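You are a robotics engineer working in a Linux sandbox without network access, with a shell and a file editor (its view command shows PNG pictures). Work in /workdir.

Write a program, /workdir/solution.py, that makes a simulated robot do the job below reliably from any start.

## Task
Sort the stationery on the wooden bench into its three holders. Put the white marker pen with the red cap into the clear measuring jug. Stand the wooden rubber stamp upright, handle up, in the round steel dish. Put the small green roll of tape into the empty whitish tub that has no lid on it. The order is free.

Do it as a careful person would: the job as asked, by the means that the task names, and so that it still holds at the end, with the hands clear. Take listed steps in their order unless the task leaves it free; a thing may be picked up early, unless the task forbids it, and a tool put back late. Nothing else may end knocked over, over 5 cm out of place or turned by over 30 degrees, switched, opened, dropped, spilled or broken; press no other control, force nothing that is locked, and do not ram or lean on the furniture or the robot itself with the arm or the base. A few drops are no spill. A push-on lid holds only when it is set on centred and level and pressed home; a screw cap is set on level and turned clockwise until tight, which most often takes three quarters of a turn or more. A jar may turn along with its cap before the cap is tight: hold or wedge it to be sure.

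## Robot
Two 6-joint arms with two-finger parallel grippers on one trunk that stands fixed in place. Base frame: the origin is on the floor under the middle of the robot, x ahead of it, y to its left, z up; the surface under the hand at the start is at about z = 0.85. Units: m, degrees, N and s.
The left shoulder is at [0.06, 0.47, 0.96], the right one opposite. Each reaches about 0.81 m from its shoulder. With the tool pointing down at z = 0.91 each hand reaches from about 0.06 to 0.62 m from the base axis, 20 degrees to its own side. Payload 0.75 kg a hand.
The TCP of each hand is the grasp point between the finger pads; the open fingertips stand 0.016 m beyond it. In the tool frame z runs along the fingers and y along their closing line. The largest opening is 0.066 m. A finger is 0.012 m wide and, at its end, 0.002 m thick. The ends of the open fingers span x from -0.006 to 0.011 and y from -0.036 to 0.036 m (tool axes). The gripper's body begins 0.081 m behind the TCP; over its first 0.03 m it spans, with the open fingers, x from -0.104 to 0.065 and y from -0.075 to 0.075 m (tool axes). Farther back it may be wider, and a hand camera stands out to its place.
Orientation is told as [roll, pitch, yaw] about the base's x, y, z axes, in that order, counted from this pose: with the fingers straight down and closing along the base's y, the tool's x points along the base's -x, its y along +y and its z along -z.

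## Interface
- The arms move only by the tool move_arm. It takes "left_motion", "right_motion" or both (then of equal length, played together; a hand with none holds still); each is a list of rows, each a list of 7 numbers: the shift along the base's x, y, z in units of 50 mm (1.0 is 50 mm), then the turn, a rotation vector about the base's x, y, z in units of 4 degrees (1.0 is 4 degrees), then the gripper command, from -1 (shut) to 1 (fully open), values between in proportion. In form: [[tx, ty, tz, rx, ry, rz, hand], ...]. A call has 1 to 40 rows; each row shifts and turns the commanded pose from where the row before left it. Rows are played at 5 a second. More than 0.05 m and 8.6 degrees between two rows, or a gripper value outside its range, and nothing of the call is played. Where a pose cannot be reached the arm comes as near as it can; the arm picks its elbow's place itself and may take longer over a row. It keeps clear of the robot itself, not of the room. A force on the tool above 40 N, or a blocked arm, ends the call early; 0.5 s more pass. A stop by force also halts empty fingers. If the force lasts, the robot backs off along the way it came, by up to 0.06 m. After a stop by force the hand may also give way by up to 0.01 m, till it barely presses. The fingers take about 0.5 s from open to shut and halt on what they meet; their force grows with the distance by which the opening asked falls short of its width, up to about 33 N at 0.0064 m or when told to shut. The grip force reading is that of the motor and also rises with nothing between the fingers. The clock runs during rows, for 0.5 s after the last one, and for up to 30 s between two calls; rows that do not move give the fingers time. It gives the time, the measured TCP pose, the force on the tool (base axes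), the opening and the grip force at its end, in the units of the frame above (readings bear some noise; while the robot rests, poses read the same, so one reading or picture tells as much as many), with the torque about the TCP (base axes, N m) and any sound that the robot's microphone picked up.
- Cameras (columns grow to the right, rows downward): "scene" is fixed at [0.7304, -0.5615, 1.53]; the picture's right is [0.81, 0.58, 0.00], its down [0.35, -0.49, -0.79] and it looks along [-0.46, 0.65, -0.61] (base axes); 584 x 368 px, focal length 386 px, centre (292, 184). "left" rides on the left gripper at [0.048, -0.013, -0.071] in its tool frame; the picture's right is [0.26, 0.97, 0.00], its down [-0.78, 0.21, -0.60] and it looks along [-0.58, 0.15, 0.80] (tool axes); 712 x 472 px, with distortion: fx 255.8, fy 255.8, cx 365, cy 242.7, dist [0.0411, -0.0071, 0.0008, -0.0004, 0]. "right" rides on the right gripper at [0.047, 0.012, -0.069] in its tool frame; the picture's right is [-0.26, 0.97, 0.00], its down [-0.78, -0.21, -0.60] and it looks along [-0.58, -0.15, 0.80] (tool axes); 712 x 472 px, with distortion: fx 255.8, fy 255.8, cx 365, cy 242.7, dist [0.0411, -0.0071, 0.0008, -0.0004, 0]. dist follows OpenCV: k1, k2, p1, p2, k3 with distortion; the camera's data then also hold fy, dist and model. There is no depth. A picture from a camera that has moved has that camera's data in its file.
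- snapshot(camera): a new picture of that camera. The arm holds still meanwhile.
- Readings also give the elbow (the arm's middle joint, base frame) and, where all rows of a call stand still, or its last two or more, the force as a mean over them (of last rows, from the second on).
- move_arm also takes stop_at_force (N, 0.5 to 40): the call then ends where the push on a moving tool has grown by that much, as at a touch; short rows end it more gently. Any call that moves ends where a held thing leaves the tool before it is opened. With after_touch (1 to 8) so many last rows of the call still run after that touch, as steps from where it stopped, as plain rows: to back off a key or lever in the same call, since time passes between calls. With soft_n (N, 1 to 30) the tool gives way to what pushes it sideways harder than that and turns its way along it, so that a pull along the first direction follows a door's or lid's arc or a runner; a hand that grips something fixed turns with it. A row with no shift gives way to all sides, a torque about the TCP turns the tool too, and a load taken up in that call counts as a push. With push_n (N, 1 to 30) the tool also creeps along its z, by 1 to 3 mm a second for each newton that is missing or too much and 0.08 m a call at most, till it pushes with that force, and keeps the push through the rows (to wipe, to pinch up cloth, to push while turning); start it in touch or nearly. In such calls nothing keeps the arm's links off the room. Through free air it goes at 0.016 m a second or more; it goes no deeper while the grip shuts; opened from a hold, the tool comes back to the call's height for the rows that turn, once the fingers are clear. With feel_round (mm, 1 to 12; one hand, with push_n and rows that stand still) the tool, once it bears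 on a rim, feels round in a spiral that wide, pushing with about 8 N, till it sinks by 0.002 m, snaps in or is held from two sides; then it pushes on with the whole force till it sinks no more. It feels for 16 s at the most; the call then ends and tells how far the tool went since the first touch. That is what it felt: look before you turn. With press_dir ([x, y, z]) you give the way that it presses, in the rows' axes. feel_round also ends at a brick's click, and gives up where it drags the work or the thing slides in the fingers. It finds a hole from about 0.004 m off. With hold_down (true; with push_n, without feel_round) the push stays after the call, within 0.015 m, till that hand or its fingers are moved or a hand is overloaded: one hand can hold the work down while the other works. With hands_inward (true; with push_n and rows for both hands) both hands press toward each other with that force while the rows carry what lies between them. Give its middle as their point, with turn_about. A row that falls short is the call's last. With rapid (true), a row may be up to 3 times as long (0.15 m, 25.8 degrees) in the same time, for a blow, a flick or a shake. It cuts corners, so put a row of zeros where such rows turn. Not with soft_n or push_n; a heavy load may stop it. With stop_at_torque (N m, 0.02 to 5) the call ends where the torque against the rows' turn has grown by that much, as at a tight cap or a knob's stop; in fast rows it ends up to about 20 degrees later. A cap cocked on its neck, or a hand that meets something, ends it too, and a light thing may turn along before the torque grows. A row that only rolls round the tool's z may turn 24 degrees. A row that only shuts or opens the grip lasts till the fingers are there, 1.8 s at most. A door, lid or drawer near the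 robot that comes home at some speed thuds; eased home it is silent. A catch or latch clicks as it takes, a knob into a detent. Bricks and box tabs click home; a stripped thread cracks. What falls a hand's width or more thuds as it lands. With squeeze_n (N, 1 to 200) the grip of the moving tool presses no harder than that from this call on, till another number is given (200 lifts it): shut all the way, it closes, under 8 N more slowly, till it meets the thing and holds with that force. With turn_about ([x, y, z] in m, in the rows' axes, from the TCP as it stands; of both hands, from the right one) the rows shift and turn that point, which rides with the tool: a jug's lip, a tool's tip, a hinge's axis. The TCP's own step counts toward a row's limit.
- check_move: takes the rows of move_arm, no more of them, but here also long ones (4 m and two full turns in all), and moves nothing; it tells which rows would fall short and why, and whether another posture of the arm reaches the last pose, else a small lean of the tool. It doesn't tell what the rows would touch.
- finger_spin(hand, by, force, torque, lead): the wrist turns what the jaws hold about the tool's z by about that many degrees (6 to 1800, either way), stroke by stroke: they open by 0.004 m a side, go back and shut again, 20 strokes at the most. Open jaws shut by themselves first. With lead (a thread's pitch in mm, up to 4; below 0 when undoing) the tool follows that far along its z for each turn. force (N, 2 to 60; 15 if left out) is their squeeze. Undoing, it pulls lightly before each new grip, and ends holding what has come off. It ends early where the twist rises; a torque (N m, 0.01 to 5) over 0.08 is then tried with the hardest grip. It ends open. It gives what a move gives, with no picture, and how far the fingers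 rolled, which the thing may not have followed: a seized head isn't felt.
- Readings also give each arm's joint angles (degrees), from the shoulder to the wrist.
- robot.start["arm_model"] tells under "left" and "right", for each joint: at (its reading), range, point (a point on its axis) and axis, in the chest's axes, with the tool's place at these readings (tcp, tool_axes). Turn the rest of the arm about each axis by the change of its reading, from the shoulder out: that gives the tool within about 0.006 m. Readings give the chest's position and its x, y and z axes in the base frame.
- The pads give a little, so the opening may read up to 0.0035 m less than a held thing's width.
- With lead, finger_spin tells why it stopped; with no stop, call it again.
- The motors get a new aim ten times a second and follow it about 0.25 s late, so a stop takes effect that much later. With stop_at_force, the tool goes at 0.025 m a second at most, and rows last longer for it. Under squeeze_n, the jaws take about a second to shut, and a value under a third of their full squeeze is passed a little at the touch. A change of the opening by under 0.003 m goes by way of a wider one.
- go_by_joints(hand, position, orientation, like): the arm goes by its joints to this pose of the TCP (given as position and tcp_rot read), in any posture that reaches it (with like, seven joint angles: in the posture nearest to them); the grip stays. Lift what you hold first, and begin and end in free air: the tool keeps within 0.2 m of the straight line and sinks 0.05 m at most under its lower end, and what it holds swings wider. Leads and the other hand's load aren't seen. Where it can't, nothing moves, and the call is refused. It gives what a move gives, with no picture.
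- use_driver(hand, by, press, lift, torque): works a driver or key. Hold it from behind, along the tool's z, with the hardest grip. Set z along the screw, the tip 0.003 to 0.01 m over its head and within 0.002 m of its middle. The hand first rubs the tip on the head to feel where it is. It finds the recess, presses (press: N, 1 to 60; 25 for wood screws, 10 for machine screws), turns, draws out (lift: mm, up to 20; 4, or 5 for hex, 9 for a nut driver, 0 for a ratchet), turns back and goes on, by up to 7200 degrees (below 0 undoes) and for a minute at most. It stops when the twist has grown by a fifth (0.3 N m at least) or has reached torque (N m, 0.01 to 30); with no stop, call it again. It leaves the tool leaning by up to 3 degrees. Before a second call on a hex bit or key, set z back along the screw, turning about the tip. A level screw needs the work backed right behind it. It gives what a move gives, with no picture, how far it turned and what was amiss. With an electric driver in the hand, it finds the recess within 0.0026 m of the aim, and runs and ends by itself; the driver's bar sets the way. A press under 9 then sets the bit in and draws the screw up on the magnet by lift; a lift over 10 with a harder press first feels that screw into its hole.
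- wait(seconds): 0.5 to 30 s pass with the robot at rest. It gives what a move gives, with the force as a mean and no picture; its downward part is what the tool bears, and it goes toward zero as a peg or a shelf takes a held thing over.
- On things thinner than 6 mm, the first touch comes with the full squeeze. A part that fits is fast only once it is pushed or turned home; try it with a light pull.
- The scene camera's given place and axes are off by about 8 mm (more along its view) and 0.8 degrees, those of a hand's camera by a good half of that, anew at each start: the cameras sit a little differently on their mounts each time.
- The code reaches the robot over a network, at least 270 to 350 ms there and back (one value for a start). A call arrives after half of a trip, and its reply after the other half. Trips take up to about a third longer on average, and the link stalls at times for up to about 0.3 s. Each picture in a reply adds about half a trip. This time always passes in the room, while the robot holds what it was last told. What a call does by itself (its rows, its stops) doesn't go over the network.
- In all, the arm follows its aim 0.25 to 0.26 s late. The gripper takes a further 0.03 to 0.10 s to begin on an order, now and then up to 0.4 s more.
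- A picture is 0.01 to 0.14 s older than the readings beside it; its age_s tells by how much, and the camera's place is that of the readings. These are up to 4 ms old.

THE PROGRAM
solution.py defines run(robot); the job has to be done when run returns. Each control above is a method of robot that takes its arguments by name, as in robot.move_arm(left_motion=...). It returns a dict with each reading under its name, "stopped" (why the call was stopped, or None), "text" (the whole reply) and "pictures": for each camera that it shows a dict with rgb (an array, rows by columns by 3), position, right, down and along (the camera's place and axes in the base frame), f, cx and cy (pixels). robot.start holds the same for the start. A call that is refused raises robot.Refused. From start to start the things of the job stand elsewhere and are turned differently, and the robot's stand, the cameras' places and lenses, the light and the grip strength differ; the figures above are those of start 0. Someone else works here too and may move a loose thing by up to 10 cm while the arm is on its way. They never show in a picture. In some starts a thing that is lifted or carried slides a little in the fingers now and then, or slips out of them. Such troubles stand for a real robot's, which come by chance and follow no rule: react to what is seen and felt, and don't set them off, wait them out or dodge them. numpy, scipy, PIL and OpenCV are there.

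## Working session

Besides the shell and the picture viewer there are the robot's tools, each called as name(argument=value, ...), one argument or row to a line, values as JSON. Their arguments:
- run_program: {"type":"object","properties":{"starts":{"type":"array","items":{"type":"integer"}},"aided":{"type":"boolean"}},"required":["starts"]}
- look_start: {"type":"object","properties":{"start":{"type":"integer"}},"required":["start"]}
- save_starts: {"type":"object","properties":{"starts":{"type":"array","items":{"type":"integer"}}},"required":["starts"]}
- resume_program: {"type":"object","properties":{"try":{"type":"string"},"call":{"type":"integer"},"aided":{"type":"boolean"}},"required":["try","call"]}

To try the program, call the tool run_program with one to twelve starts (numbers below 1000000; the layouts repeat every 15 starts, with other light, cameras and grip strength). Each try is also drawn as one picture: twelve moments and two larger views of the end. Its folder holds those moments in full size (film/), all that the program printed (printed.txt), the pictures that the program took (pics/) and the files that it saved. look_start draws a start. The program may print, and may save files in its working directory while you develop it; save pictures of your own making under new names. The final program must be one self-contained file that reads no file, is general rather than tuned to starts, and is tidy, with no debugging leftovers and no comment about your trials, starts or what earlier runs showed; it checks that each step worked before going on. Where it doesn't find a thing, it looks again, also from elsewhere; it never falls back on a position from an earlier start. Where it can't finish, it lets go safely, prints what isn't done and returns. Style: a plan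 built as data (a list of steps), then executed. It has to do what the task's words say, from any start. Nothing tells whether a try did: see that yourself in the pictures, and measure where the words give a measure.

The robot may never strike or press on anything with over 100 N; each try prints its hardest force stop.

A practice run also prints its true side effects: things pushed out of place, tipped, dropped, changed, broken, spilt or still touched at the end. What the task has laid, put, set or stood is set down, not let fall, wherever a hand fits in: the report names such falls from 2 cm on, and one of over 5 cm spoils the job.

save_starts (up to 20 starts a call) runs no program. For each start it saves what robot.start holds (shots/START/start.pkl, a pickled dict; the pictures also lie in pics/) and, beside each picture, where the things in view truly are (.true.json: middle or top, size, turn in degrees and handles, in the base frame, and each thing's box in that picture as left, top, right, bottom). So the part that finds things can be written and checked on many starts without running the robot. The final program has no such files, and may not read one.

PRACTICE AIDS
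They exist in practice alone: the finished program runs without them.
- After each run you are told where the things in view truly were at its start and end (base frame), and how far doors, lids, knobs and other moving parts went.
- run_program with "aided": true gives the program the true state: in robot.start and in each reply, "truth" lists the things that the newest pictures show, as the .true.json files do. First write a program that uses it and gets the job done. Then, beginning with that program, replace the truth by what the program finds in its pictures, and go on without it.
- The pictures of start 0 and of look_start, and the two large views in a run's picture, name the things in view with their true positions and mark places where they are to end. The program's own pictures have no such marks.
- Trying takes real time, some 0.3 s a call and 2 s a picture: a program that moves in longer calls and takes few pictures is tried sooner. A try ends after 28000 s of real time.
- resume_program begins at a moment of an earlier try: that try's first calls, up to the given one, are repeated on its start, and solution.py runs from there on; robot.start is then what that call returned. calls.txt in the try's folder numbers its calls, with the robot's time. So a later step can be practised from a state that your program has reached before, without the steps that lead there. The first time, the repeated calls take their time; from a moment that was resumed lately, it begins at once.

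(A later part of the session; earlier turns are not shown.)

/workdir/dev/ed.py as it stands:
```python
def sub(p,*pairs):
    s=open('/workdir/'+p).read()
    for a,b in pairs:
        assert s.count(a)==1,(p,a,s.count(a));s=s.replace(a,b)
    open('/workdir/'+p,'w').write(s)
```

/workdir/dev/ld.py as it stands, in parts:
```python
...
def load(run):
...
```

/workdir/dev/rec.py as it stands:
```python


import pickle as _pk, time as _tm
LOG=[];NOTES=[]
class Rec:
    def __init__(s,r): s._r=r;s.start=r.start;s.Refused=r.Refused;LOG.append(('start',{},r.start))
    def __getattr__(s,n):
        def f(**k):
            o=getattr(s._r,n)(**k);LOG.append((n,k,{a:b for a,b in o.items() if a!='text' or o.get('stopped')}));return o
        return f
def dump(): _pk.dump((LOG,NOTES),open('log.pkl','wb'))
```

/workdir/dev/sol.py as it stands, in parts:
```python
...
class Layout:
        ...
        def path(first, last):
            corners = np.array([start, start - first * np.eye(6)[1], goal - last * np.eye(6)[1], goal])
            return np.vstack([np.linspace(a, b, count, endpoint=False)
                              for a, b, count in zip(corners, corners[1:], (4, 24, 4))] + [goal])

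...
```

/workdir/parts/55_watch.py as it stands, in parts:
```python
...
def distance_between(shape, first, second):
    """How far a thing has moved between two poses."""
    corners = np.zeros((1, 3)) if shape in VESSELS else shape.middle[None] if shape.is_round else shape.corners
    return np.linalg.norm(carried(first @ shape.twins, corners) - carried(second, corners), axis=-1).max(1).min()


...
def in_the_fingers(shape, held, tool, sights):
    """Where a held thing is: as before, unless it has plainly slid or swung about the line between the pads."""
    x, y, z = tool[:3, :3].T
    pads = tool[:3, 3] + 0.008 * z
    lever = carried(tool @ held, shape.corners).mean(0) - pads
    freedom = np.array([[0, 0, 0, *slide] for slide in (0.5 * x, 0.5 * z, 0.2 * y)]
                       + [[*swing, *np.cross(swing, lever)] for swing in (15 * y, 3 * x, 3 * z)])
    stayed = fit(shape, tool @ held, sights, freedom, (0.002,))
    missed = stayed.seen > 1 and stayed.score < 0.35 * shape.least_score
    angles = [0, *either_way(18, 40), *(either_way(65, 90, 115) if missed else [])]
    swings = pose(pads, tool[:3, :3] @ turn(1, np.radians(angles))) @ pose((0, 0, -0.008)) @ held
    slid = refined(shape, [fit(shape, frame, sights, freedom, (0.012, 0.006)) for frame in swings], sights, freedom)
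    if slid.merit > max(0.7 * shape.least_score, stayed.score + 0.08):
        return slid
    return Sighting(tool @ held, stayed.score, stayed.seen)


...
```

```bash
cd /workdir && python3 - <<'E'
import pickle, numpy as np
ev=pickle.load(open('tmp/held0.pkl','rb'))+pickle.load(open('tmp/held1.pkl','rb'))
print(len(ev)); print(ev[0])
rows=[e for e in ev if e[4]>e[3]+0.06]
for e in sorted(rows,key=lambda e:e[4]-e[3]):
    print(e[0][-14:],e[1],e[2][:12].ljust(12),' '.join(f'{v:7.3f}' for v in e[3:]), f'd={e[4]-e[3]:.2f}')
E
grep -n "least_score" parts/15_shapes.py parts/30_find.py | head -20; sed -n 100,166p parts/15_shapes.py
```

```text
480
('16', 42, 'stamp', np.float64(0.5523011580636557), np.float64(0.6007906870332425), np.float64(4.239656798475665), np.float64(2.6847727265522563), np.float64(0.6918428451125876), np.float64(4.200966088064743), np.float64(2.19467561121026), 2)
37 79 tape           0.692   0.753   3.451   4.974   0.201   3.597   0.638   0.000 d=0.06
68 198 tape           0.235   0.295  11.713   6.510  16.436  17.230  47.129  15.000 d=0.06
72 52 stamp          0.294   0.356  22.179   3.080   0.510  20.624   3.213   3.000 d=0.06
69 52 stamp          0.366   0.429  14.119   4.606   0.195  11.694   9.252   0.000 d=0.06
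62 97 tape           0.160   0.223   9.141   5.231  10.957  12.377  23.342  15.000 d=0.06
26 59 stamp          0.558   0.622  13.124   1.969   0.190   7.905   9.895   1.000 d=0.06
17 110 tape           0.412   0.476  12.747   2.359  15.195  12.084  35.723  15.000 d=0.06
42 152 marker         0.326   0.391   6.502   2.503   0.325   5.794   1.710   3.000 d=0.06
24 46 stamp          0.398   0.464  21.074   2.426   1.023   8.510  22.554   1.000 d=0.07
61 123 marker         0.533   0.600   4.112   5.596   0.137   5.994   0.369   0.000 d=0.07
37 42 stamp          0.376   0.443   7.511   3.576   0.136   6.871   3.500   1.000 d=0.07
40 47 stamp          0.415   0.482   9.595   4.772   2.099   1.773   4.762   3.000 d=0.07
56 46 stamp          0.531   0.599   5.872   5.417   0.729   4.083   5.447   5.000 d=0.07
46 135 marker         0.332   0.400   3.533   3.543  53.785   3.939  53.598  54.000 d=0.07
52 42 stamp          0.463   0.532   4.661   3.332   0.415   1.723   2.526   1.000 d=0.07
70 116 marker         0.420   0.489   6.244   4.864  65.984   2.271  62.930  68.000 d=0.07
50 171 marker         0.395   0.465   7.797   5.639  67.210   2.372  69.036  72.000 d=0.07
39 95 tape           0.693   0.764   2.546   0.447  12.934   2.163  11.640  13.000 d=0.07
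44 126 marker         0.281   0.352   6.190   9.538  68.715   9.296  67.335  73.000 d=0.07
54 86 stamp          0.582   0.655   3.880   3.473   0.409   4.152   2.350   0.000 d=0.07
52 50 stamp          0.237   0.315   2.749   2.737   0.546   3.046   1.060   1.000 d=0.08
61 118 marker         0.520   0.598   3.424   4.793   0.295   5.344   0.502   1.000 d=0.08
21 78 tape           0.781   0.859   3.475   1.678   0.211   3.106   0.995   0.000 d=0.08
61 151 marker         0.515   0.596   5.827   6.214   0.270   5.935   0.586   1.000 d=0.08
66 43 stamp          0.549   0.631   9.933   1.365   0.499   3.841   8.351   1.000 d=0.08
66 71 stamp          0.396   0.480  20.171   7.210   3.839  14.558  15.995  14.000 d=0.08
21 50 stamp          0.446   0.531  12.574   5.434   5.340   7.404  11.009  10.000 d=0.08
17 59 stamp          0.169   0.257  17.340   4.088   0.137  14.246   9.097   4.000 d=0.09
71 116 marker         0.421   0.509   4.902   5.868  83.853   4.975  81.632  85.000 d=0.09
67 117 marker         0.293   0.384  15.297   9.581  62.237   5.239  66.645  77.000 d=0.09
59 42 stamp          0.555   0.646   5.359   2.675   0.260   4.277   1.757   0.000 d=0.09
63 131 tape           0.215   0.307   9.963   5.781  16.014  11.702  43.833  14.000 d=0.09
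26 67 stamp          0.531   0.624  21.014   2.246   0.495  11.765  15.512   0.000 d=0.09
51 46 stamp          0.532   0.628   6.471   3.336   0.248   3.994   1.835   0.000 d=0.10
57 90 tape           0.713   0.815   3.735   3.343   0.603   1.731   8.280   7.000 d=0.10
66 66 stamp          0.351   0.453  11.499   2.813   0.360   6.222   8.085   9.000 d=0.10
17 50 stamp          0.187   0.290  21.743   7.842   1.028  12.222  14.087   1.000 d=0.10
27 42 stamp          0.507   0.611   4.068   4.178   0.108   3.406   1.027   0.000 d=0.10
66 52 stamp          0.372   0.478  12.685   3.956   0.504   7.358   7.172   8.000 d=0.11
37 46 stamp          0.289   0.395  18.433  12.037   3.752   4.264   1.949   7.000 d=0.11
44 82 tape           0.251   0.358   9.066   6.208  15.720  10.251  33.516  15.000 d=0.11
66 109 tape           0.686   0.797   3.538   4.121  26.784   2.941  25.747  26.000 d=0.11
46 101 tape           0.127   0.239   8.092   5.387  15.810  11.481  25.971  15.000 d=0.11
64 86 tape           0.250   0.362   4.724   4.951  17.682   3.619  21.881  18.000 d=0.11
50 90 tape           0.555   0.669   3.240   4.668  15.931   3.116  15.482  16.000 d=0.11
41 123 marker         0.378   0.492   5.541   8.397  80.195   5.170  78.752  80.000 d=0.11
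56 42 stamp          0.491   0.606   7.194   3.305   0.617   4.340   4.977   1.000 d=0.11
63 145 tape           0.207   0.325  10.524   5.910  14.761  12.292  40.325  14.000 d=0.12
27 75 tape           0.725   0.845   4.359   2.956   0.697   2.760   1.488   1.000 d=0.12
54 334 stamp          0.255   0.375   6.376   5.517   0.484   5.270   1.470   0.000 d=0.12
66 144 marker         0.247   0.368   9.880   2.603  59.916   8.182  56.117  69.000 d=0.12
22 49 stamp          0.319   0.442   2.610   3.334   0.479   4.439   1.487   1.000 d=0.12
56 50 stamp          0.457   0.586   8.419   5.312   1.047   4.349   1.344   2.000 d=0.13
62 92 tape           0.661   0.790   4.316   7.704  18.325   4.088  16.906  22.000 d=0.13
66 57 stamp          0.346   0.479  11.571   7.576   5.103   2.572   4.145  13.000 d=0.13
37 83 tape           0.712   0.850   4.185   7.717  14.148   3.579  12.692  16.000 d=0.14
20 78 tape           0.648   0.786   3.920   4.308  13.732   2.522  11.673  14.000 d=0.14
18 42 stamp          0.469   0.612   1.510   6.949   0.659   6.645   0.529   1.000 d=0.14
42 87 tape           0.654   0.798   4.361   5.379   0.142   1.895   4.299   4.000 d=0.14
18 116 marker         0.046   0.195 184.575  54.215  33.773  92.508  34.157  36.000 d=0.15
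21 46 stamp          0.456   0.613  14.824   3.977   1.066  10.173  14.345   1.000 d=0.16
43 42 stamp          0.403   0.563   7.936   7.380   0.560   5.425   2.933   2.000 d=0.16
42 54 stamp          0.308   0.473   8.653   8.188   2.352   5.450   2.543   3.000 d=0.16
19 168 marker         0.180   0.352  18.655   3.799  66.514   7.899  71.250  72.000 d=0.17
22 53 stamp          0.221   0.399  10.434   7.176   0.531   3.895   4.388   3.000 d=0.18
21 54 stamp          0.269   0.475  14.641   6.423   0.620   8.610  17.977   5.000 d=0.21
66 105 tape           0.659   0.865   5.392   2.581   0.216   3.281   1.056   0.000 d=0.21
40 51 stamp          0.301   0.512  12.989   5.935   0.894   1.762   8.372   5.000 d=0.21
19 46 stamp          0.187   0.417   7.861   9.887   0.631   8.561   6.304   0.000 d=0.23
57 127 marker         0.203   0.452  18.867  10.297  53.358   3.006  59.649  71.000 d=0.25
62 52 stamp          0.253   0.520   8.197   5.834   0.720   1.736   3.004   1.000 d=0.27
19 54 stamp          0.136   0.424  11.313  10.443   1.295   4.716   5.842   2.000 d=0.29
58 118 marker         0.023   0.348  60.316  24.660  79.317   4.456  66.355 108.000 d=0.33
68 137 stamp          0.012   0.389  47.158  21.779  89.541   4.638  50.857  46.000 d=0.38
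27 46 stamp          0.110   0.505   6.925   8.929   0.529   3.533   0.691   0.000 d=0.39
63 136 tape           0.370   0.786   9.822  10.591  40.617   5.914  10.578  10.000 d=0.42
44 87 tape           0.336   0.753  10.000  10.618  32.365   5.887  14.448  15.000 d=0.42
63 150 tape           0.354   0.818  11.126  13.592  38.830   5.911   8.321   9.000 d=0.46
40 42 stamp          0.024   0.597  25.037  23.096   0.547   2.596   4.562   5.000 d=0.57
parts/15_shapes.py:30:    least_score: float      # of its outline in the pictures, to count as seen
           (block((-0.028, 0.028), (-0.012, 0.012), (0, 0)), "navy", (0, 0, -1))],
    rods=[((0, 0, 0.02), (0, 0, 0.05), 0.008), ((0, 0, 0.063), (0, 0, 0.065), 0.015),
          ((-0.023, -0.006, 0.01), (0.023, -0.006, 0.01), 0.011), ((-0.023, 0.006, 0.01), (0.023, 0.006, 0.01), 0.011)])
TAPE = Shape(
    "tape",
    [(lathed((0.031, 0), (0.031, 0.019)), "green")], 0.4,
    rests=[pose(), pose(UP * 0.031, turn(1, 90 * DEG))],
    shells=[((0.0243, 0.006), (0.0243, 0.013), 0.0068)], is_round=True)
JUG = Shape(
    "jug",
    [(lathed((0.05, 0), (0.0603, 0.1445)), "haze"),
     (block((0.06, 0.096), (-0.01, 0.01), (0.122, 0.132), 0.012), "haze"),
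     (block((0.09, 0.1), (-0.01, 0.01), (0.051, 0.122), 0.022), "haze")], 0.2,
    shells=[((0.0485, 0), (0.0587, 0.1435), 0.0015)],
    rods=[((0.07, 0, 0.122), (0.092, 0, 0.122), 0.012), ((0.092, 0, 0.122), (0.094, 0, 0.05), 0.012),
          ((-0.062, 0, 0.125), (-0.068, 0, 0.141), 0.004)], floor=0.004)
DISH = Shape(
    "dish",
    [(lathed((0.0757, 0.0415)), "grey")], 0.45,
    shells=[((0.058, 0.003), (0.0735, 0.04), 0.002)], is_round=True,
    floor=0.014, wall=lathed((0.06, 0), (0.0757, 0.0415)))
TUB = Shape(
    "tub",
    [(lathed((0.0453, 0), (0.0532, 0.1)), "grey")], 0.45,
    shells=[((0.0443, 0), (0.0515, 0.099), 0.0012)], is_round=True,
    floor=0.0035, wall=lathed((0.0453, 0), (0.0532, 0.1)))
VESSELS = [TUB, DISH, JUG]
THINGS = [TAPE, MARKER, STAMP]

FULL_OPENING = 0.066
# Sections of a finger: z, half its width, and its inner and outer face from where the tip grips.
FINGER = np.array([(0.016, 0.006, 0.0, 0.003), (0.0, 0.0095, 0.002, 0.009), (-0.02, 0.016, 0.003, 0.018),
                   (-0.04, 0.023, 0.005, 0.025), (-0.051, 0.028, 0.006, 0.027), (-0.06, 0.021, 0.005, 0.027),
                   (-0.074, 0.02, 0.005, 0.027)])
# Boxes in the tool's frame: the fingers' rail, the bracket and the box on it, the motor, the camera.
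HAND_BOXES = [((-0.036, 0.021), (-0.076, 0.076), (-0.11, -0.075)),
              ((-0.06, -0.036), (-0.015, 0.015), (-0.135, -0.095)),
              ((-0.122, -0.06), (-0.028, 0.028), (-0.155, -0.081)),
              ((-0.03, 0.03), (-0.035, 0.035), (-0.22, -0.11)),
              ((0.021, 0.065), (-0.03, 0.03), (-0.11, -0.066))]
HAND_POINTS = np.vstack([block(*box, step=0.013) for box in HAND_BOXES])
HAND_POINTS = HAND_POINTS[(HAND_POINTS[:, 2] > -0.1) | (np.arange(len(HAND_POINTS)) % 3 == 0)]
ARM_RADIUS = 0.045


def finger_points(opening, side):
    """Points along the four edges of one finger."""
    z = np.unique(np.concatenate([FINGER[:, 0], np.arange(-0.07, 0.016, 0.006)]))
    half, inner, outer = (np.interp(z, FINGER[::-1, 0], FINGER[::-1, k]) for k in (1, 2, 3))
    return np.vstack([np.column_stack([edge * half, side * (opening / 2 + face), z])
                      for edge in (-1, 1) for face in (inner, outer)])


@cache
def fingers(opening):
    return np.vstack([finger_points(opening, side) for side in (-1, 1)])


def robot_parts(kinematics, joints, opening, own_camera):
    """Convex solids that cover an arm; its own camera sees only the fingers."""
    elbow, wrist, tool = kinematics.links(joints)
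    parts = [finger_points(opening, side) for side in (-1, 1)]
    if own_camera:
        return [carried(tool, part) for part in parts]
    ball = lathed((0.7, -0.7), (1, 0), (0.7, 0.7), count=8) * ARM_RADIUS
    limbs = [np.vstack([ball + elbow, ball + end]) for end in (kinematics.shoulder, wrist)]
    return [carried(tool, part) for part in parts + [block(*box) for box in HAND_BOXES]] + limbs
```

```bash
cd /workdir && python3 - <<'E'
import pickle, numpy as np
ev=pickle.load(open('tmp/held0.pkl','rb'))+pickle.load(open('tmp/held1.pkl','rb'))
least={'stamp':None,'tape':.4,'marker':None}
import sys; sys.path.insert(0,'dev')
import sol
least={s.name:s.least_score for s in sol.THINGS}; print(least)
def test(name,margin):
    acc=[e for e in ev if e[4]>max(.7*least[e[2]],e[3]+margin(e))]
    worse=[e for e in acc if e[8]>e[6]+2]; better=[e for e in acc if e[8]<e[6]-2]
    back=[e for e in acc if e[5]>8]
    missed=[e for e in ev if e not in acc and e[6]>10 and e[8]<e[6]-4]
    err=np.array([e[8] if e in acc else e[6] for e in ev])
    print(name,'acc',len(acc),'better',len(better),'worse',len(worse),'backouts',len(back),'false',sum(e[8]>e[6]-2 for e in back),'missed',[(e[0],e[1],e[2],round(e[6])) for e in missed],'rms',np.sqrt((np.minimum(err,25)**2).mean()).round(3))
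test('.08',lambda e:.08); test('.12',lambda e:.12); test('.16',lambda e:.16); test('.18',lambda e:.18)
test('ramp',lambda e:min(.04+.010*e[5],.17))
test('ramp2',lambda e:min(.03+.012*e[5],.17))
test('ramp3',lambda e:min(.02*e[5],.16))
test('ramp4',lambda e:np.clip(.02*e[5],.08,.16))
E
```

```text
{'tape': 0.4, 'marker': 0.35, 'stamp': 0.2}
.08 acc 54 better 20 worse 14 backouts 31 false 16 missed [('27', 116, 'marker', 61)] rms 5.22
.12 acc 29 better 17 worse 4 backouts 18 false 5 missed [('37', 46, 'stamp', 12), ('27', 116, 'marker', 61)] rms 5.081
.16 acc 17 better 13 worse 2 backouts 14 false 2 missed [('37', 46, 'stamp', 12), ('27', 116, 'marker', 61)] rms 5.093
.18 acc 14 better 11 worse 1 backouts 11 false 1 missed [('37', 46, 'stamp', 12), ('27', 116, 'marker', 61)] rms 5.099
ramp acc 38 better 17 worse 2 backouts 15 false 3 missed [('37', 46, 'stamp', 12), ('27', 116, 'marker', 61)] rms 5.048
ramp2 acc 36 better 17 worse 2 backouts 14 false 2 missed [('37', 46, 'stamp', 12), ('27', 116, 'marker', 61)] rms 5.048
ramp3 acc 36 better 17 worse 2 backouts 14 false 2 missed [('37', 46, 'stamp', 12), ('27', 116, 'marker', 61)] rms 5.047
ramp4 acc 31 better 17 worse 2 backouts 14 false 2 missed [('37', 46, 'stamp', 12), ('27', 116, 'marker', 61)] rms 5.045
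```

```bash
cd /workdir && export OMP_NUM_THREADS=1 OPENBLAS_NUM_THREADS=1 && python3 - <<'E'
import sys; sys.path.insert(0,'dev')
from ed import sub
sub('parts/55_watch.py',
("""    if slid.merit > max(0.7 * shape.least_score, stayed.score + 0.08):
""","""    margin = min(20 * distance_between(shape, slid.frame, tool @ held), 0.16)    # a long slide needs more proof
    if slid.merit > max(0.7 * shape.least_score, stayed.score + margin):
"""))
E
ls dev; cat dev/build.py; cat dev/x4.py; ls runs | tail -20
```

```text
__pycache__
am.py
build.py
cam.py
ed.py
f1.py
f2.py
fitk.py
kin.py
l2.py
lay.py
ld.py
opt_survey.py
rec.py
sfm.py
sol.py
sv.py
x1.py
x2.py
x3.py
x4.py
x5.py
import glob,sys
src=''.join(open(f).read() for f in sorted(glob.glob('/workdir/parts/*.py')))
open('/workdir/dev/sol.py','w').write(src)
if len(sys.argv)>1:
    tail='' if sys.argv[1]=='clean' else open('/workdir/dev/rec.py').read()+open(sys.argv[1]).read()
    open('/workdir/solution.py','w').write(src+tail)
import sys as _sys
_run=run;_T=[None]
_NAMES={'marker pen':MARKER,'sample jug':JUG,'tested stamp':STAMP,'parts dish':DISH,'insulating tape':TAPE,'returns tub':TUB}
_OUT=[]
def say(*a): _OUT.append(' '.join(map(str,a)))
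def _r(v,k=1000): return np.round(np.asarray(v)*k).astype(int).tolist()
def _truth():
    out={}
    for n,k,o in LOG[-3:]:
        for t in o.get('truth') or []:
            if t['name'] in _NAMES: out[_NAMES[t['name']]]=t
    return out
def _err(sh,T):
    t=_truth().get(sh)
    if t is None: return ''
    c=np.array(t.get('centre',t.get('top')));m=sh.centre(T) if sh is not DISH else T[:3,3]+UP*.014
    return f"err {_r(m-c)} tilt {t.get('tilt')}"
def _now():
    return f"[{len(LOG)-1} {next((o['time'] for n,k,o in LOG[::-1] if 'time' in o),0):.0f}s]"
def wrap(owner,name,after=None,before=None):
    f=owner[name] if isinstance(owner,dict) else getattr(owner,name)
    def g(*a,**k):
        if before: before(*a,**k)
        try: r=f(*a,**k)
        except Trouble as e: say(_now(),name,'TROUBLE',e);raise
        except Exception: import traceback;say(_now(),name,'ERROR',traceback.format_exc());raise
        if after: after(r,*a,**k)
        return r
    g.__name__=name
    owner.__setitem__(name,g) if isinstance(owner,dict) else setattr(owner,name,g)
G=globals()
def _ph(v,w,c): NOTES.append(('view',len(LOG)-1,v.__dict__,v.arms,LOG[-1][2].get('truth')))
wrap(Worker,'photograph',_ph)
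def _cal(r,w): NOTES.append(('cal',w.calibration.values));NOTES.append(('wood',w.wood))
wrap(Worker,'calibrate',_cal)
wrap(G,'find_on_bench',lambda f,sh,*a:say('  locate',sh.name,f'{f.score:.2f} seen {f.seen:.1f}',_r(f.frame[:3,3]),_err(sh,f.frame)))
wrap(G,'track',lambda f,sh,s,L:say('  track',sh.name,f'{f.score:.2f} seen {f.seen:.1f} shift {1000*distance_between(sh,f.frame,L.frames[sh]):.1f}',_err(sh,f.frame)))
wrap(G,'in_the_fingers',lambda f,sh,held,tool,s:say('  held',sh.name,f'{f.score:.2f} seen {f.seen:.1f} shift {1000*distance_between(sh,f.frame,tool@held):.1f} rot {_r(rotation_between(held,np.linalg.inv(tool)@f.frame),1/DEG)}',_err(sh,f.frame)))
def _w(w,*a,**k):
    say(_now(),'watch',a[0].name if a and a[0] else '');NOTES.append(('state',len(LOG),{s.name:f for s,f in w.layout.frames.items()},w.load and (w.load.arm.hand,w.load.thing.name,w.load.held)))
wrap(Worker,'watch',None,_w)
wrap(Worker,'choose',lambda m,w,j:say(_now(),'choose',j.thing.name,m.arm.hand,'hold',HOLDS[j.thing].index(m.hold)))
wrap(Worker,'needs_new_grip',lambda r,w:r and say(_now(),'NEW GRIP'))
wrap(Worker,'descend',None,lambda w,a,way,n:w.load and say(_now(),'descend lowest',_r(carried(way[0]@w.load.held,w.load.thing.corners)[:,2].min()),'mid',_r(w.load.thing.centre(way[0]@w.load.held))))
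wrap(Worker,'look_round',None,lambda w,p:(say(_now(),'look_round',_r(p)),NOTES.append(('round',len(LOG),{s.name:f for s,f in w.layout.frames.items()},p))))
wrap(Worker,'recover',None,lambda w:say(_now(),'RECOVER'))
wrap(Worker,'sort');wrap(Worker,'stand_back')
wrap(Worker,'stopover',lambda r,w,l,f,o:w.load and say(_now(),'stopover',r[1] is not None and _r(r[1][:3,3]),f'{r[0]:.1f} of',len(f)))
wrap(G,'find_in',lambda f,v,sh,*a:say('  find_in',v.name,sh.name,f'{f.score:.2f} seen {f.seen:.1f} tilt {np.degrees(np.arccos(f.frame[2,2])):.0f}',_err(sh,f.frame)))
wrap(G,'bare_spots',lambda r,*a:say('  spots',len(r)))
wrap(Arm,'follow',lambda r,a,tools,*k:say(_now(),'follow',a.hand,'to',_r(tools[-1][:3,3]),'err',_r((a.tool-tools[-1])[:3,3],1e4),_r(rotation_between(tools[-1],a.tool),10/DEG),'F',LOG[-1][2][a.hand+'_contact_force']))
wrap(Arm,'set_opening',lambda r,a,o:say(_now(),'opening',o,a.opening,LOG[-1][2][a.hand+'_grasp_force']))
def run(robot):
    PLAN[:]=[(getattr(Worker,s[0].__name__),*s[1:]) for s in PLAN]
    try: _run(Rec(robot))
    finally:
        dump();open('trace.txt','w').write('\n'.join(_OUT)+'\n')
026_start65
026_start66
026_start67
026_start68
026_start69
026_start70
026_start71
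026_start72
027_start200
027_start201
027_start202
027_start203
027_start204
027_start205
027_start206
027_start207
027_start208
027_start209
027_start210
027_start211
```

```bash
cd /workdir && python3 dev/build.py clean && diff solution.py tmp/clean_027.py; python3 -m pyflakes solution.py 2>/dev/null; awk 'length>120' solution.py | wc -l; python3 -c "import ast;ast.parse(open('solution.py').read())"
```

```text
1150,1151c1150
<     margin = min(20 * distance_between(shape, slid.frame, tool @ held), 0.16)    # a long slide needs more proof
<     if slid.merit > max(0.7 * shape.least_score, stayed.score + margin):
---
>     if slid.merit > max(0.7 * shape.least_score, stayed.score + 0.08):
0
```

run_program(
  starts=[212,213,214,215,216,217,218,219,220,221,222,223],
)

```text
start 212: the program ran to its end; ended at 463 s after 203 calls; force stops 0; side effects: none; picture: runs/028_start212/film.png
truly, at the start (base frame, m): marker pen middle [0.285, 0.151, 0.859], turned -155.0 degrees; sample jug middle [0.515, 0.19, 0.922], turned 0.0 degrees; tested stamp middle [0.441, -0.024, 0.889], turned 56.0 degrees; parts dish top [0.568, 0.024, 0.864], turned 87.0 degrees; insulating tape middle [0.264, -0.105, 0.859], turned 114.0 degrees; returns tub middle [0.516, -0.14, 0.9], turned -170.0 degrees; steel parts dish middle [0.568, 0.024, 0.871], turned 87.0 degrees
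truly, at the end (base frame, m): marker pen middle [0.503, 0.188, 0.909], turned -73.0 degrees; sample jug middle [0.515, 0.19, 0.922], turned 0.0 degrees; tested stamp middle [0.565, 0.02, 0.903], turned 68.0 degrees; parts dish top [0.568, 0.024, 0.864], turned 87.0 degrees; insulating tape middle [0.511, -0.142, 0.863], turned 52.0 degrees; returns tub middle [0.516, -0.14, 0.9], turned -170.0 degrees
truly, parts that move: parts scale tare button slides from 0 (shut) to 2 (open) mm: -0 at the start, -0 to -0 on the way, -0 at the end; degreaser spray trigger turns from 0 (shut) to 20 (open) degrees: -0 at the start, -0 to -0 on the way, -0 at the end
sort the marker into the jug failed: the left arm stopped: stopped in row 7 (left hand): the held thing left the tool; the commanded pose is now the measured one
Done: the stamp into the dish
Done: the tape into the tub
Done: the marker into the jug

start 213: the program ran to its end; ended at 310 s after 142 calls; force stops 0; side effects: none; picture: runs/028_start213/film.png
truly, at the start (base frame, m): marker pen middle [0.282, 0.278, 0.859], turned 147.0 degrees; sample jug middle [0.536, 0.161, 0.922], turned -15.0 degrees; tested stamp middle [0.36, 0.078, 0.889], turned 84.0 degrees; parts dish top [0.623, -0.046, 0.864], turned -1.0 degrees; insulating tape middle [0.253, -0.232, 0.859], turned 26.0 degrees; returns tub middle [0.436, -0.156, 0.9], turned -121.0 degrees
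truly, at the end (base frame, m): marker pen middle [0.525, 0.164, 0.909], turned 28.0 degrees; sample jug middle [0.536, 0.161, 0.922], turned -15.0 degrees; tested stamp middle [0.613, -0.052, 0.903], turned 69.0 degrees; parts dish top [0.623, -0.046, 0.864], turned -1.0 degrees; insulating tape middle [0.447, -0.153, 0.863], turned 149.0 degrees; returns tub middle [0.436, -0.156, 0.9], turned -120.0 degrees
truly, parts that move: parts scale tare button slides from 0 (shut) to 2 (open) mm: -0 at the start, -0 to -0 on the way, -0 at the end; degreaser spray trigger turns from 0 (shut) to 20 (open) degrees: -0 at the start, -0 to -0 on the way, -0 at the end
Done: the stamp into the dish
Done: the tape into the tub
Done: the marker into the jug

start 214: the program ran to its end; ended at 302 s after 142 calls; force stops 0; side effects: none; picture: runs/028_start214/film.png
truly, at the start (base frame, m): marker pen middle [0.308, 0.144, 0.859], turned 97.0 degrees; sample jug middle [0.579, 0.221, 0.922], turned 79.0 degrees; tested stamp middle [0.382, 0.133, 0.889], turned -67.0 degrees; parts dish top [0.572, -0.006, 0.864], turned -87.0 degrees; insulating tape middle [0.264, -0.177, 0.859], turned 102.0 degrees; returns tub middle [0.383, -0.214, 0.9], turned -91.0 degrees; parts scale tare button middle [0.564, 0.505, 0.869], slid to -0.0 (shut 0.0, open 0.002)
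truly, at the end (base frame, m): marker pen middle [0.584, 0.207, 0.909], turned -62.0 degrees; sample jug middle [0.579, 0.221, 0.922], turned 79.0 degrees; tested stamp middle [0.568, -0.007, 0.903], turned -92.0 degrees; parts dish top [0.572, -0.006, 0.864], turned -87.0 degrees; insulating tape middle [0.39, -0.215, 0.863], turned -163.0 degrees; returns tub middle [0.383, -0.214, 0.9], turned -90.0 degrees
truly, parts that move: parts scale tare button slides from 0 (shut) to 2 (open) mm: -0 at the start, -0 to -0 on the way, -0 at the end; degreaser spray trigger turns from 0 (shut) to 20 (open) degrees: -0 at the start, -0 to -0 on the way, -0 at the end
Done: the stamp into the dish
Done: the tape into the tub
Done: the marker into the jug

start 215: the program ran to its end; ended at 324 s after 143 calls; force stops 0; side effects: none; picture: runs/028_start215/film.png
truly, at the start (base frame, m): marker pen middle [0.242, 0.043, 0.859], turned -124.0 degrees; sample jug middle [0.539, 0.123, 0.922], turned 10.0 degrees; tested stamp middle [0.255, -0.062, 0.889], turned -2.0 degrees; parts dish top [0.635, -0.073, 0.864], turned -180.0 degrees; insulating tape middle [0.415, -0.255, 0.859], turned -130.0 degrees; returns tub middle [0.428, -0.039, 0.9], turned 91.0 degrees; parts scale tare button middle [0.564, 0.455, 0.869], slid to -0.0 (shut 0.0, open 0.002)
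truly, at the end (base frame, m): marker pen middle [0.533, 0.121, 0.91], turned 106.0 degrees; sample jug middle [0.539, 0.123, 0.922], turned 10.0 degrees; tested stamp middle [0.634, -0.071, 0.903], turned 64.0 degrees; parts dish top [0.635, -0.073, 0.864], turned -180.0 degrees; insulating tape middle [0.432, -0.036, 0.863], turned 53.0 degrees; returns tub middle [0.428, -0.039, 0.9], turned 91.0 degrees
truly, parts that move: parts scale tare button slides from 0 (shut) to 2 (open) mm: -0 at the start, -0 to -0 on the way, -0 at the end; degreaser spray trigger turns from 0 (shut) to 20 (open) degrees: -0 at the start, -0 to -0 on the way, -0 at the end
Done: the stamp into the dish
Done: the tape into the tub
Done: the marker into the jug

start 216: the program ran to its end; ended at 306 s after 148 calls; force stops 0; side effects: none; picture: runs/028_start216/film.png
truly, at the start (base frame, m): marker pen middle [0.32, 0.581, 0.859], turned 86.0 degrees; sample jug middle [0.599, 0.529, 0.922], turned -167.0 degrees; tested stamp middle [0.391, 0.296, 0.889], turned 131.0 degrees; parts dish top [0.659, 0.358, 0.864], turned -4.0 degrees; insulating tape middle [0.314, 0.106, 0.859], turned -11.0 degrees; returns tub middle [0.501, 0.069, 0.9], turned 92.0 degrees
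truly, at the end (base frame, m): marker pen middle [0.616, 0.531, 0.909], turned -48.0 degrees; sample jug middle [0.599, 0.529, 0.922], turned -167.0 degrees; tested stamp middle [0.661, 0.363, 0.903], turned 139.0 degrees; parts dish top [0.659, 0.358, 0.864], turned -4.0 degrees; returns tub middle [0.501, 0.068, 0.9], turned 92.0 degrees
truly, parts that move: top tool cabinet drawer slides from 0 (shut) to 375 (open) mm: 0 at the start, 0 to 0 on the way, 0 at the end; second tool cabinet drawer slides from 0 (shut) to 375 (open) mm: 0 at the start, 0 to 0 on the way, 0 at the end; parts scale tare button slides from 0 (shut) to 2 (open) mm: -0 at the start, -0 to -0 on the way, -0 at the end; degreaser spray trigger turns from 0 (shut) to 20 (open) degrees: -0 at the start, -0 to -0 on the way, -0 at the end
Done: the stamp into the dish
Done: the tape into the tub
Done: the marker into the jug

start 217: the program ran to its end; ended at 350 s after 169 calls; force stops 0; side effects: none; picture: runs/028_start217/film.png
truly, at the start (base frame, m): marker pen middle [0.271, 0.205, 0.859], turned 38.0 degrees; sample jug middle [0.501, 0.282, 0.922], turned 176.0 degrees; tested stamp middle [0.232, 0.093, 0.889], turned 9.0 degrees; parts dish top [0.641, 0.083, 0.864], turned -179.0 degrees; insulating tape middle [0.314, -0.125, 0.859], turned 111.0 degrees; returns tub middle [0.476, -0.152, 0.9], turned 13.0 degrees
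truly, at the end (base frame, m): marker pen middle [0.517, 0.278, 0.909], turned 87.0 degrees; sample jug middle [0.501, 0.282, 0.922], turned 176.0 degrees; tested stamp middle [0.633, 0.086, 0.903], turned -47.0 degrees; parts dish top [0.641, 0.083, 0.864], turned -179.0 degrees; returns tub middle [0.476, -0.152, 0.9], turned 13.0 degrees; cross screwdriver middle [0.62, 0.41, 0.865], turned 2.0 degrees; spanner middle [0.62, 0.46, 0.854], turned 0.0 degrees
truly, parts that move: parts scale tare button slides from 0 (shut) to 2 (open) mm: -0 at the start, -0 to -0 on the way, -0 at the end; degreaser spray trigger turns from 0 (shut) to 20 (open) degrees: -0 at the start, -0 to -0 on the way, -0 at the end
Done: the stamp into the dish
Done: the tape into the tub
Done: the marker into the jug

start 218: the program ran to its end; ended at 447 s after 201 calls; force stops 0; side effects: none; picture: runs/028_start218/film.png
truly, at the start (base frame, m): marker pen middle [0.258, 0.092, 0.859], turned -89.0 degrees; sample jug middle [0.386, 0.168, 0.922], turned 3.0 degrees; tested stamp middle [0.225, -0.069, 0.889], turned -31.0 degrees; parts dish top [0.509, -0.032, 0.864], turned -169.0 degrees; insulating tape middle [0.271, -0.304, 0.859], turned 158.0 degrees; returns tub middle [0.445, -0.332, 0.9], turned 64.0 degrees; parts scale tare button middle [0.564, 0.405, 0.869], slid to -0.0 (shut 0.0, open 0.002); steel parts dish middle [0.509, -0.032, 0.871], turned -169.0 degrees
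truly, at the end (base frame, m): marker pen middle [0.372, 0.165, 0.909], turned -66.0 degrees; sample jug middle [0.386, 0.168, 0.922], turned 3.0 degrees; tested stamp middle [0.51, -0.038, 0.903], turned -62.0 degrees; parts dish top [0.509, -0.032, 0.864], turned -169.0 degrees; insulating tape middle [0.453, -0.333, 0.863], turned -97.0 degrees; returns tub middle [0.445, -0.332, 0.9], turned 64.0 degrees; parts scale tare button middle [0.564, 0.405, 0.869], slid to -0.0 (shut 0.0, open 0.002)
truly, parts that move: parts scale tare button slides from 0 (shut) to 2 (open) mm: -0 at the start, -0 to -0 on the way, -0 at the end
sort the marker into the jug failed: the left arm stopped: stopped in row 7 (left hand): the held thing left the tool; the commanded pose is now the measured one
Done: the stamp into the dish
Done: the tape into the tub
Done: the marker into the jug

start 219: the program ran to its end; ended at 461 s after 201 calls; force stops 0; side effects: none; picture: runs/028_start219/film.png
truly, at the start (base frame, m): marker pen middle [0.267, 0.221, 0.859], turned 111.0 degrees; sample jug middle [0.434, 0.275, 0.922], turned 90.0 degrees; tested stamp middle [0.28, -0.029, 0.889], turned 2.0 degrees; parts dish top [0.54, -0.035, 0.864], turned 21.0 degrees; insulating tape middle [0.382, -0.194, 0.859], turned 85.0 degrees; returns tub middle [0.394, -0.326, 0.9], turned 13.0 degrees; steel parts dish middle [0.54, -0.035, 0.871], turned 21.0 degrees
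truly, at the end (base frame, m): marker pen middle [0.431, 0.255, 0.909], turned -64.0 degrees; sample jug middle [0.434, 0.275, 0.922], turned 90.0 degrees; tested stamp middle [0.535, -0.039, 0.903], turned -12.0 degrees; parts dish top [0.54, -0.035, 0.864], turned 21.0 degrees; insulating tape middle [0.401, -0.329, 0.863], turned -139.0 degrees; returns tub middle [0.394, -0.326, 0.9], turned 14.0 degrees
truly, parts that move: parts scale tare button slides from 0 (shut) to 2 (open) mm: -0 at the start, -0 to -0 on the way, -0 at the end
sort the marker into the jug failed: the left arm stopped: stopped in row 10 (left hand): the held thing left the tool; the commanded pose is now the measured one
Done: the stamp into the dish
Done: the tape into the tub
Done: the marker into the jug

start 220: the program ran to its end; ended at 340 s after 167 calls; force stops 0; side effects: none; picture: runs/028_start220/film.png
truly, at the start (base frame, m): marker pen middle [0.398, 0.214, 0.859], turned -130.0 degrees; sample jug middle [0.571, 0.16, 0.922], turned -39.0 degrees; tested stamp middle [0.442, -0.003, 0.889], turned -59.0 degrees; parts dish top [0.576, -0.061, 0.864], turned -168.0 degrees; insulating tape middle [0.266, -0.236, 0.859], turned 80.0 degrees; returns tub middle [0.433, -0.281, 0.9], turned 122.0 degrees; parts scale tare button middle [0.564, 0.455, 0.869], slid to -0.0 (shut 0.0, open 0.002); steel parts dish middle [0.576, -0.061, 0.871], turned -168.0 degrees
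truly, at the end (base frame, m): marker pen middle [0.565, 0.167, 0.909], turned -78.0 degrees; sample jug middle [0.571, 0.16, 0.922], turned -39.0 degrees; tested stamp middle [0.577, -0.061, 0.903], turned -67.0 degrees; parts dish top [0.576, -0.061, 0.864], turned -168.0 degrees; insulating tape middle [0.437, -0.282, 0.863], turned 166.0 degrees; returns tub middle [0.433, -0.281, 0.9], turned 122.0 degrees; parts scale tare button middle [0.564, 0.455, 0.869], slid to -0.0 (shut 0.0, open 0.002)
truly, parts that move: parts scale tare button slides from 0 (shut) to 2 (open) mm: -0 at the start, -0 to -0 on the way, -0 at the end; degreaser spray trigger turns from 0 (shut) to 20 (open) degrees: -0 at the start, -0 to -0 on the way, -0 at the end
Done: the stamp into the dish
Done: the tape into the tub
Done: the marker into the jug

start 221: the program ran to its end; ended at 378 s after 175 calls; force stops 0; side effects: none; picture: runs/028_start221/film.png
truly, at the start (base frame, m): marker pen middle [0.348, 0.095, 0.859], turned -90.0 degrees; sample jug middle [0.603, 0.112, 0.922], turned -2.0 degrees; tested stamp middle [0.387, -0.056, 0.889], turned 103.0 degrees; parts dish top [0.503, -0.061, 0.864], turned -175.0 degrees; insulating tape middle [0.232, -0.316, 0.859], turned 58.0 degrees; returns tub middle [0.479, -0.212, 0.9], turned -83.0 degrees; parts scale tare button middle [0.564, 0.405, 0.869], slid to -0.0 (shut 0.0, open 0.002); steel parts dish middle [0.503, -0.061, 0.871], turned -175.0 degrees
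truly, at the end (base frame, m): marker pen middle [0.59, 0.109, 0.908], turned 137.0 degrees; sample jug middle [0.603, 0.112, 0.922], turned -2.0 degrees; tested stamp middle [0.498, -0.061, 0.903], turned 82.0 degrees; parts dish top [0.503, -0.061, 0.864], turned -175.0 degrees; insulating tape middle [0.485, -0.211, 0.863], turned -180.0 degrees; returns tub middle [0.479, -0.212, 0.9], turned -83.0 degrees
truly, parts that move: parts scale tare button slides from 0 (shut) to 2 (open) mm: -0 at the start, -0 to -0 on the way, -0 at the end; degreaser spray trigger turns from 0 (shut) to 20 (open) degrees: -0 at the start, -0 to -0 on the way, -0 at the end
Done: the stamp into the dish
Done: the tape into the tub
Done: the marker into the jug

start 222: the program ran to its end; ended at 319 s after 143 calls; force stops 0; side effects: none; picture: runs/028_start222/film.png
truly, at the start (base frame, m): marker pen middle [0.369, 0.322, 0.859], turned -30.0 degrees; sample jug middle [0.569, 0.338, 0.922], turned -15.0 degrees; tested stamp middle [0.341, 0.111, 0.889], turned 6.0 degrees; parts dish top [0.71, 0.169, 0.864], turned 178.0 degrees; insulating tape middle [0.42, -0.06, 0.859], turned 159.0 degrees; returns tub middle [0.555, -0.02, 0.9], turned 68.0 degrees
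truly, at the end (base frame, m): marker pen middle [0.556, 0.349, 0.909], turned -162.0 degrees; sample jug middle [0.569, 0.338, 0.922], turned -15.0 degrees; tested stamp middle [0.705, 0.172, 0.903], turned -70.0 degrees; parts dish top [0.71, 0.169, 0.864], turned 178.0 degrees; insulating tape middle [0.56, -0.019, 0.863], turned 79.0 degrees; returns tub middle [0.556, -0.026, 0.9], turned 66.0 degrees
truly, parts that move: parts scale tare button slides from 0 (shut) to 2 (open) mm: -0 at the start, -0 to -0 on the way, -0 at the end; degreaser spray trigger turns from 0 (shut) to 20 (open) degrees: -0 at the start, -0 to -0 on the way, -0 at the end
Done: the stamp into the dish
Done: the tape into the tub
Done: the marker into the jug

start 223: the program ran to its end; ended at 295 s after 141 calls; force stops 0; side effects: none; picture: runs/028_start223/film.png
truly, at the start (base frame, m): marker pen middle [0.39, 0.211, 0.859], turned 125.0 degrees; sample jug middle [0.54, 0.159, 0.922], turned 3.0 degrees; tested stamp middle [0.403, -0.056, 0.889], turned -55.0 degrees; parts dish top [0.59, -0.068, 0.864], turned -170.0 degrees; insulating tape middle [0.365, -0.157, 0.859], turned -66.0 degrees; returns tub middle [0.494, -0.267, 0.9], turned -112.0 degrees; parts scale tare button middle [0.614, 0.405, 0.869], slid to -0.0 (shut 0.0, open 0.002)
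truly, at the end (base frame, m): marker pen middle [0.53, 0.156, 0.909], turned -77.0 degrees; sample jug middle [0.54, 0.159, 0.922], turned 3.0 degrees; tested stamp middle [0.587, -0.07, 0.903], turned -54.0 degrees; parts dish top [0.59, -0.068, 0.864], turned -170.0 degrees; insulating tape middle [0.504, -0.269, 0.863], turned 41.0 degrees; returns tub middle [0.494, -0.267, 0.9], turned -112.0 degrees
truly, parts that move: parts scale tare button slides from 0 (shut) to 2 (open) mm: -0 at the start, -0 to -0 on the way, -0 at the end
Done: the stamp into the dish
Done: the tape into the tub
Done: the marker into the jug
```

```bash
cd /workdir && cp solution.py tmp/clean_028.py; ls runs/028_start216 runs/028_start216/film; ls runs/028_start216/pics | tail -30; for s in 212 218 219; do echo == $s; grep -n -i -B8 -A3 "left the tool" runs/028_start$s/calls.txt | cut -c1-220; done
```

```text
runs/028_start216:
calls.txt
film
film.png
pics
printed.txt
solution.py

runs/028_start216/film:
00_0s.png
01_34s.png
02_63s.png
03_86s.png
04_114s.png
05_139s.png
06_165s.png
07_186s.png
08_224s.png
09_243s.png
10_285s.png
11_306s.png
143_left.json
143_left.png
144_right.json
144_right.png
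147_scene.json
147_scene.png
148_left.json
148_left.png
149_right.json
149_right.png
155_left.json
155_left.png
157_left.json
157_left.png
159_left.json
159_left.png
160_scene.json
160_scene.png
162_scene.json
162_scene.png
163_left.json
163_left.png
164_right.json
164_right.png
165_scene.json
165_scene.png
166_left.json
166_left.png
167_right.json
167_right.png
== 212
== 218
== 219
```

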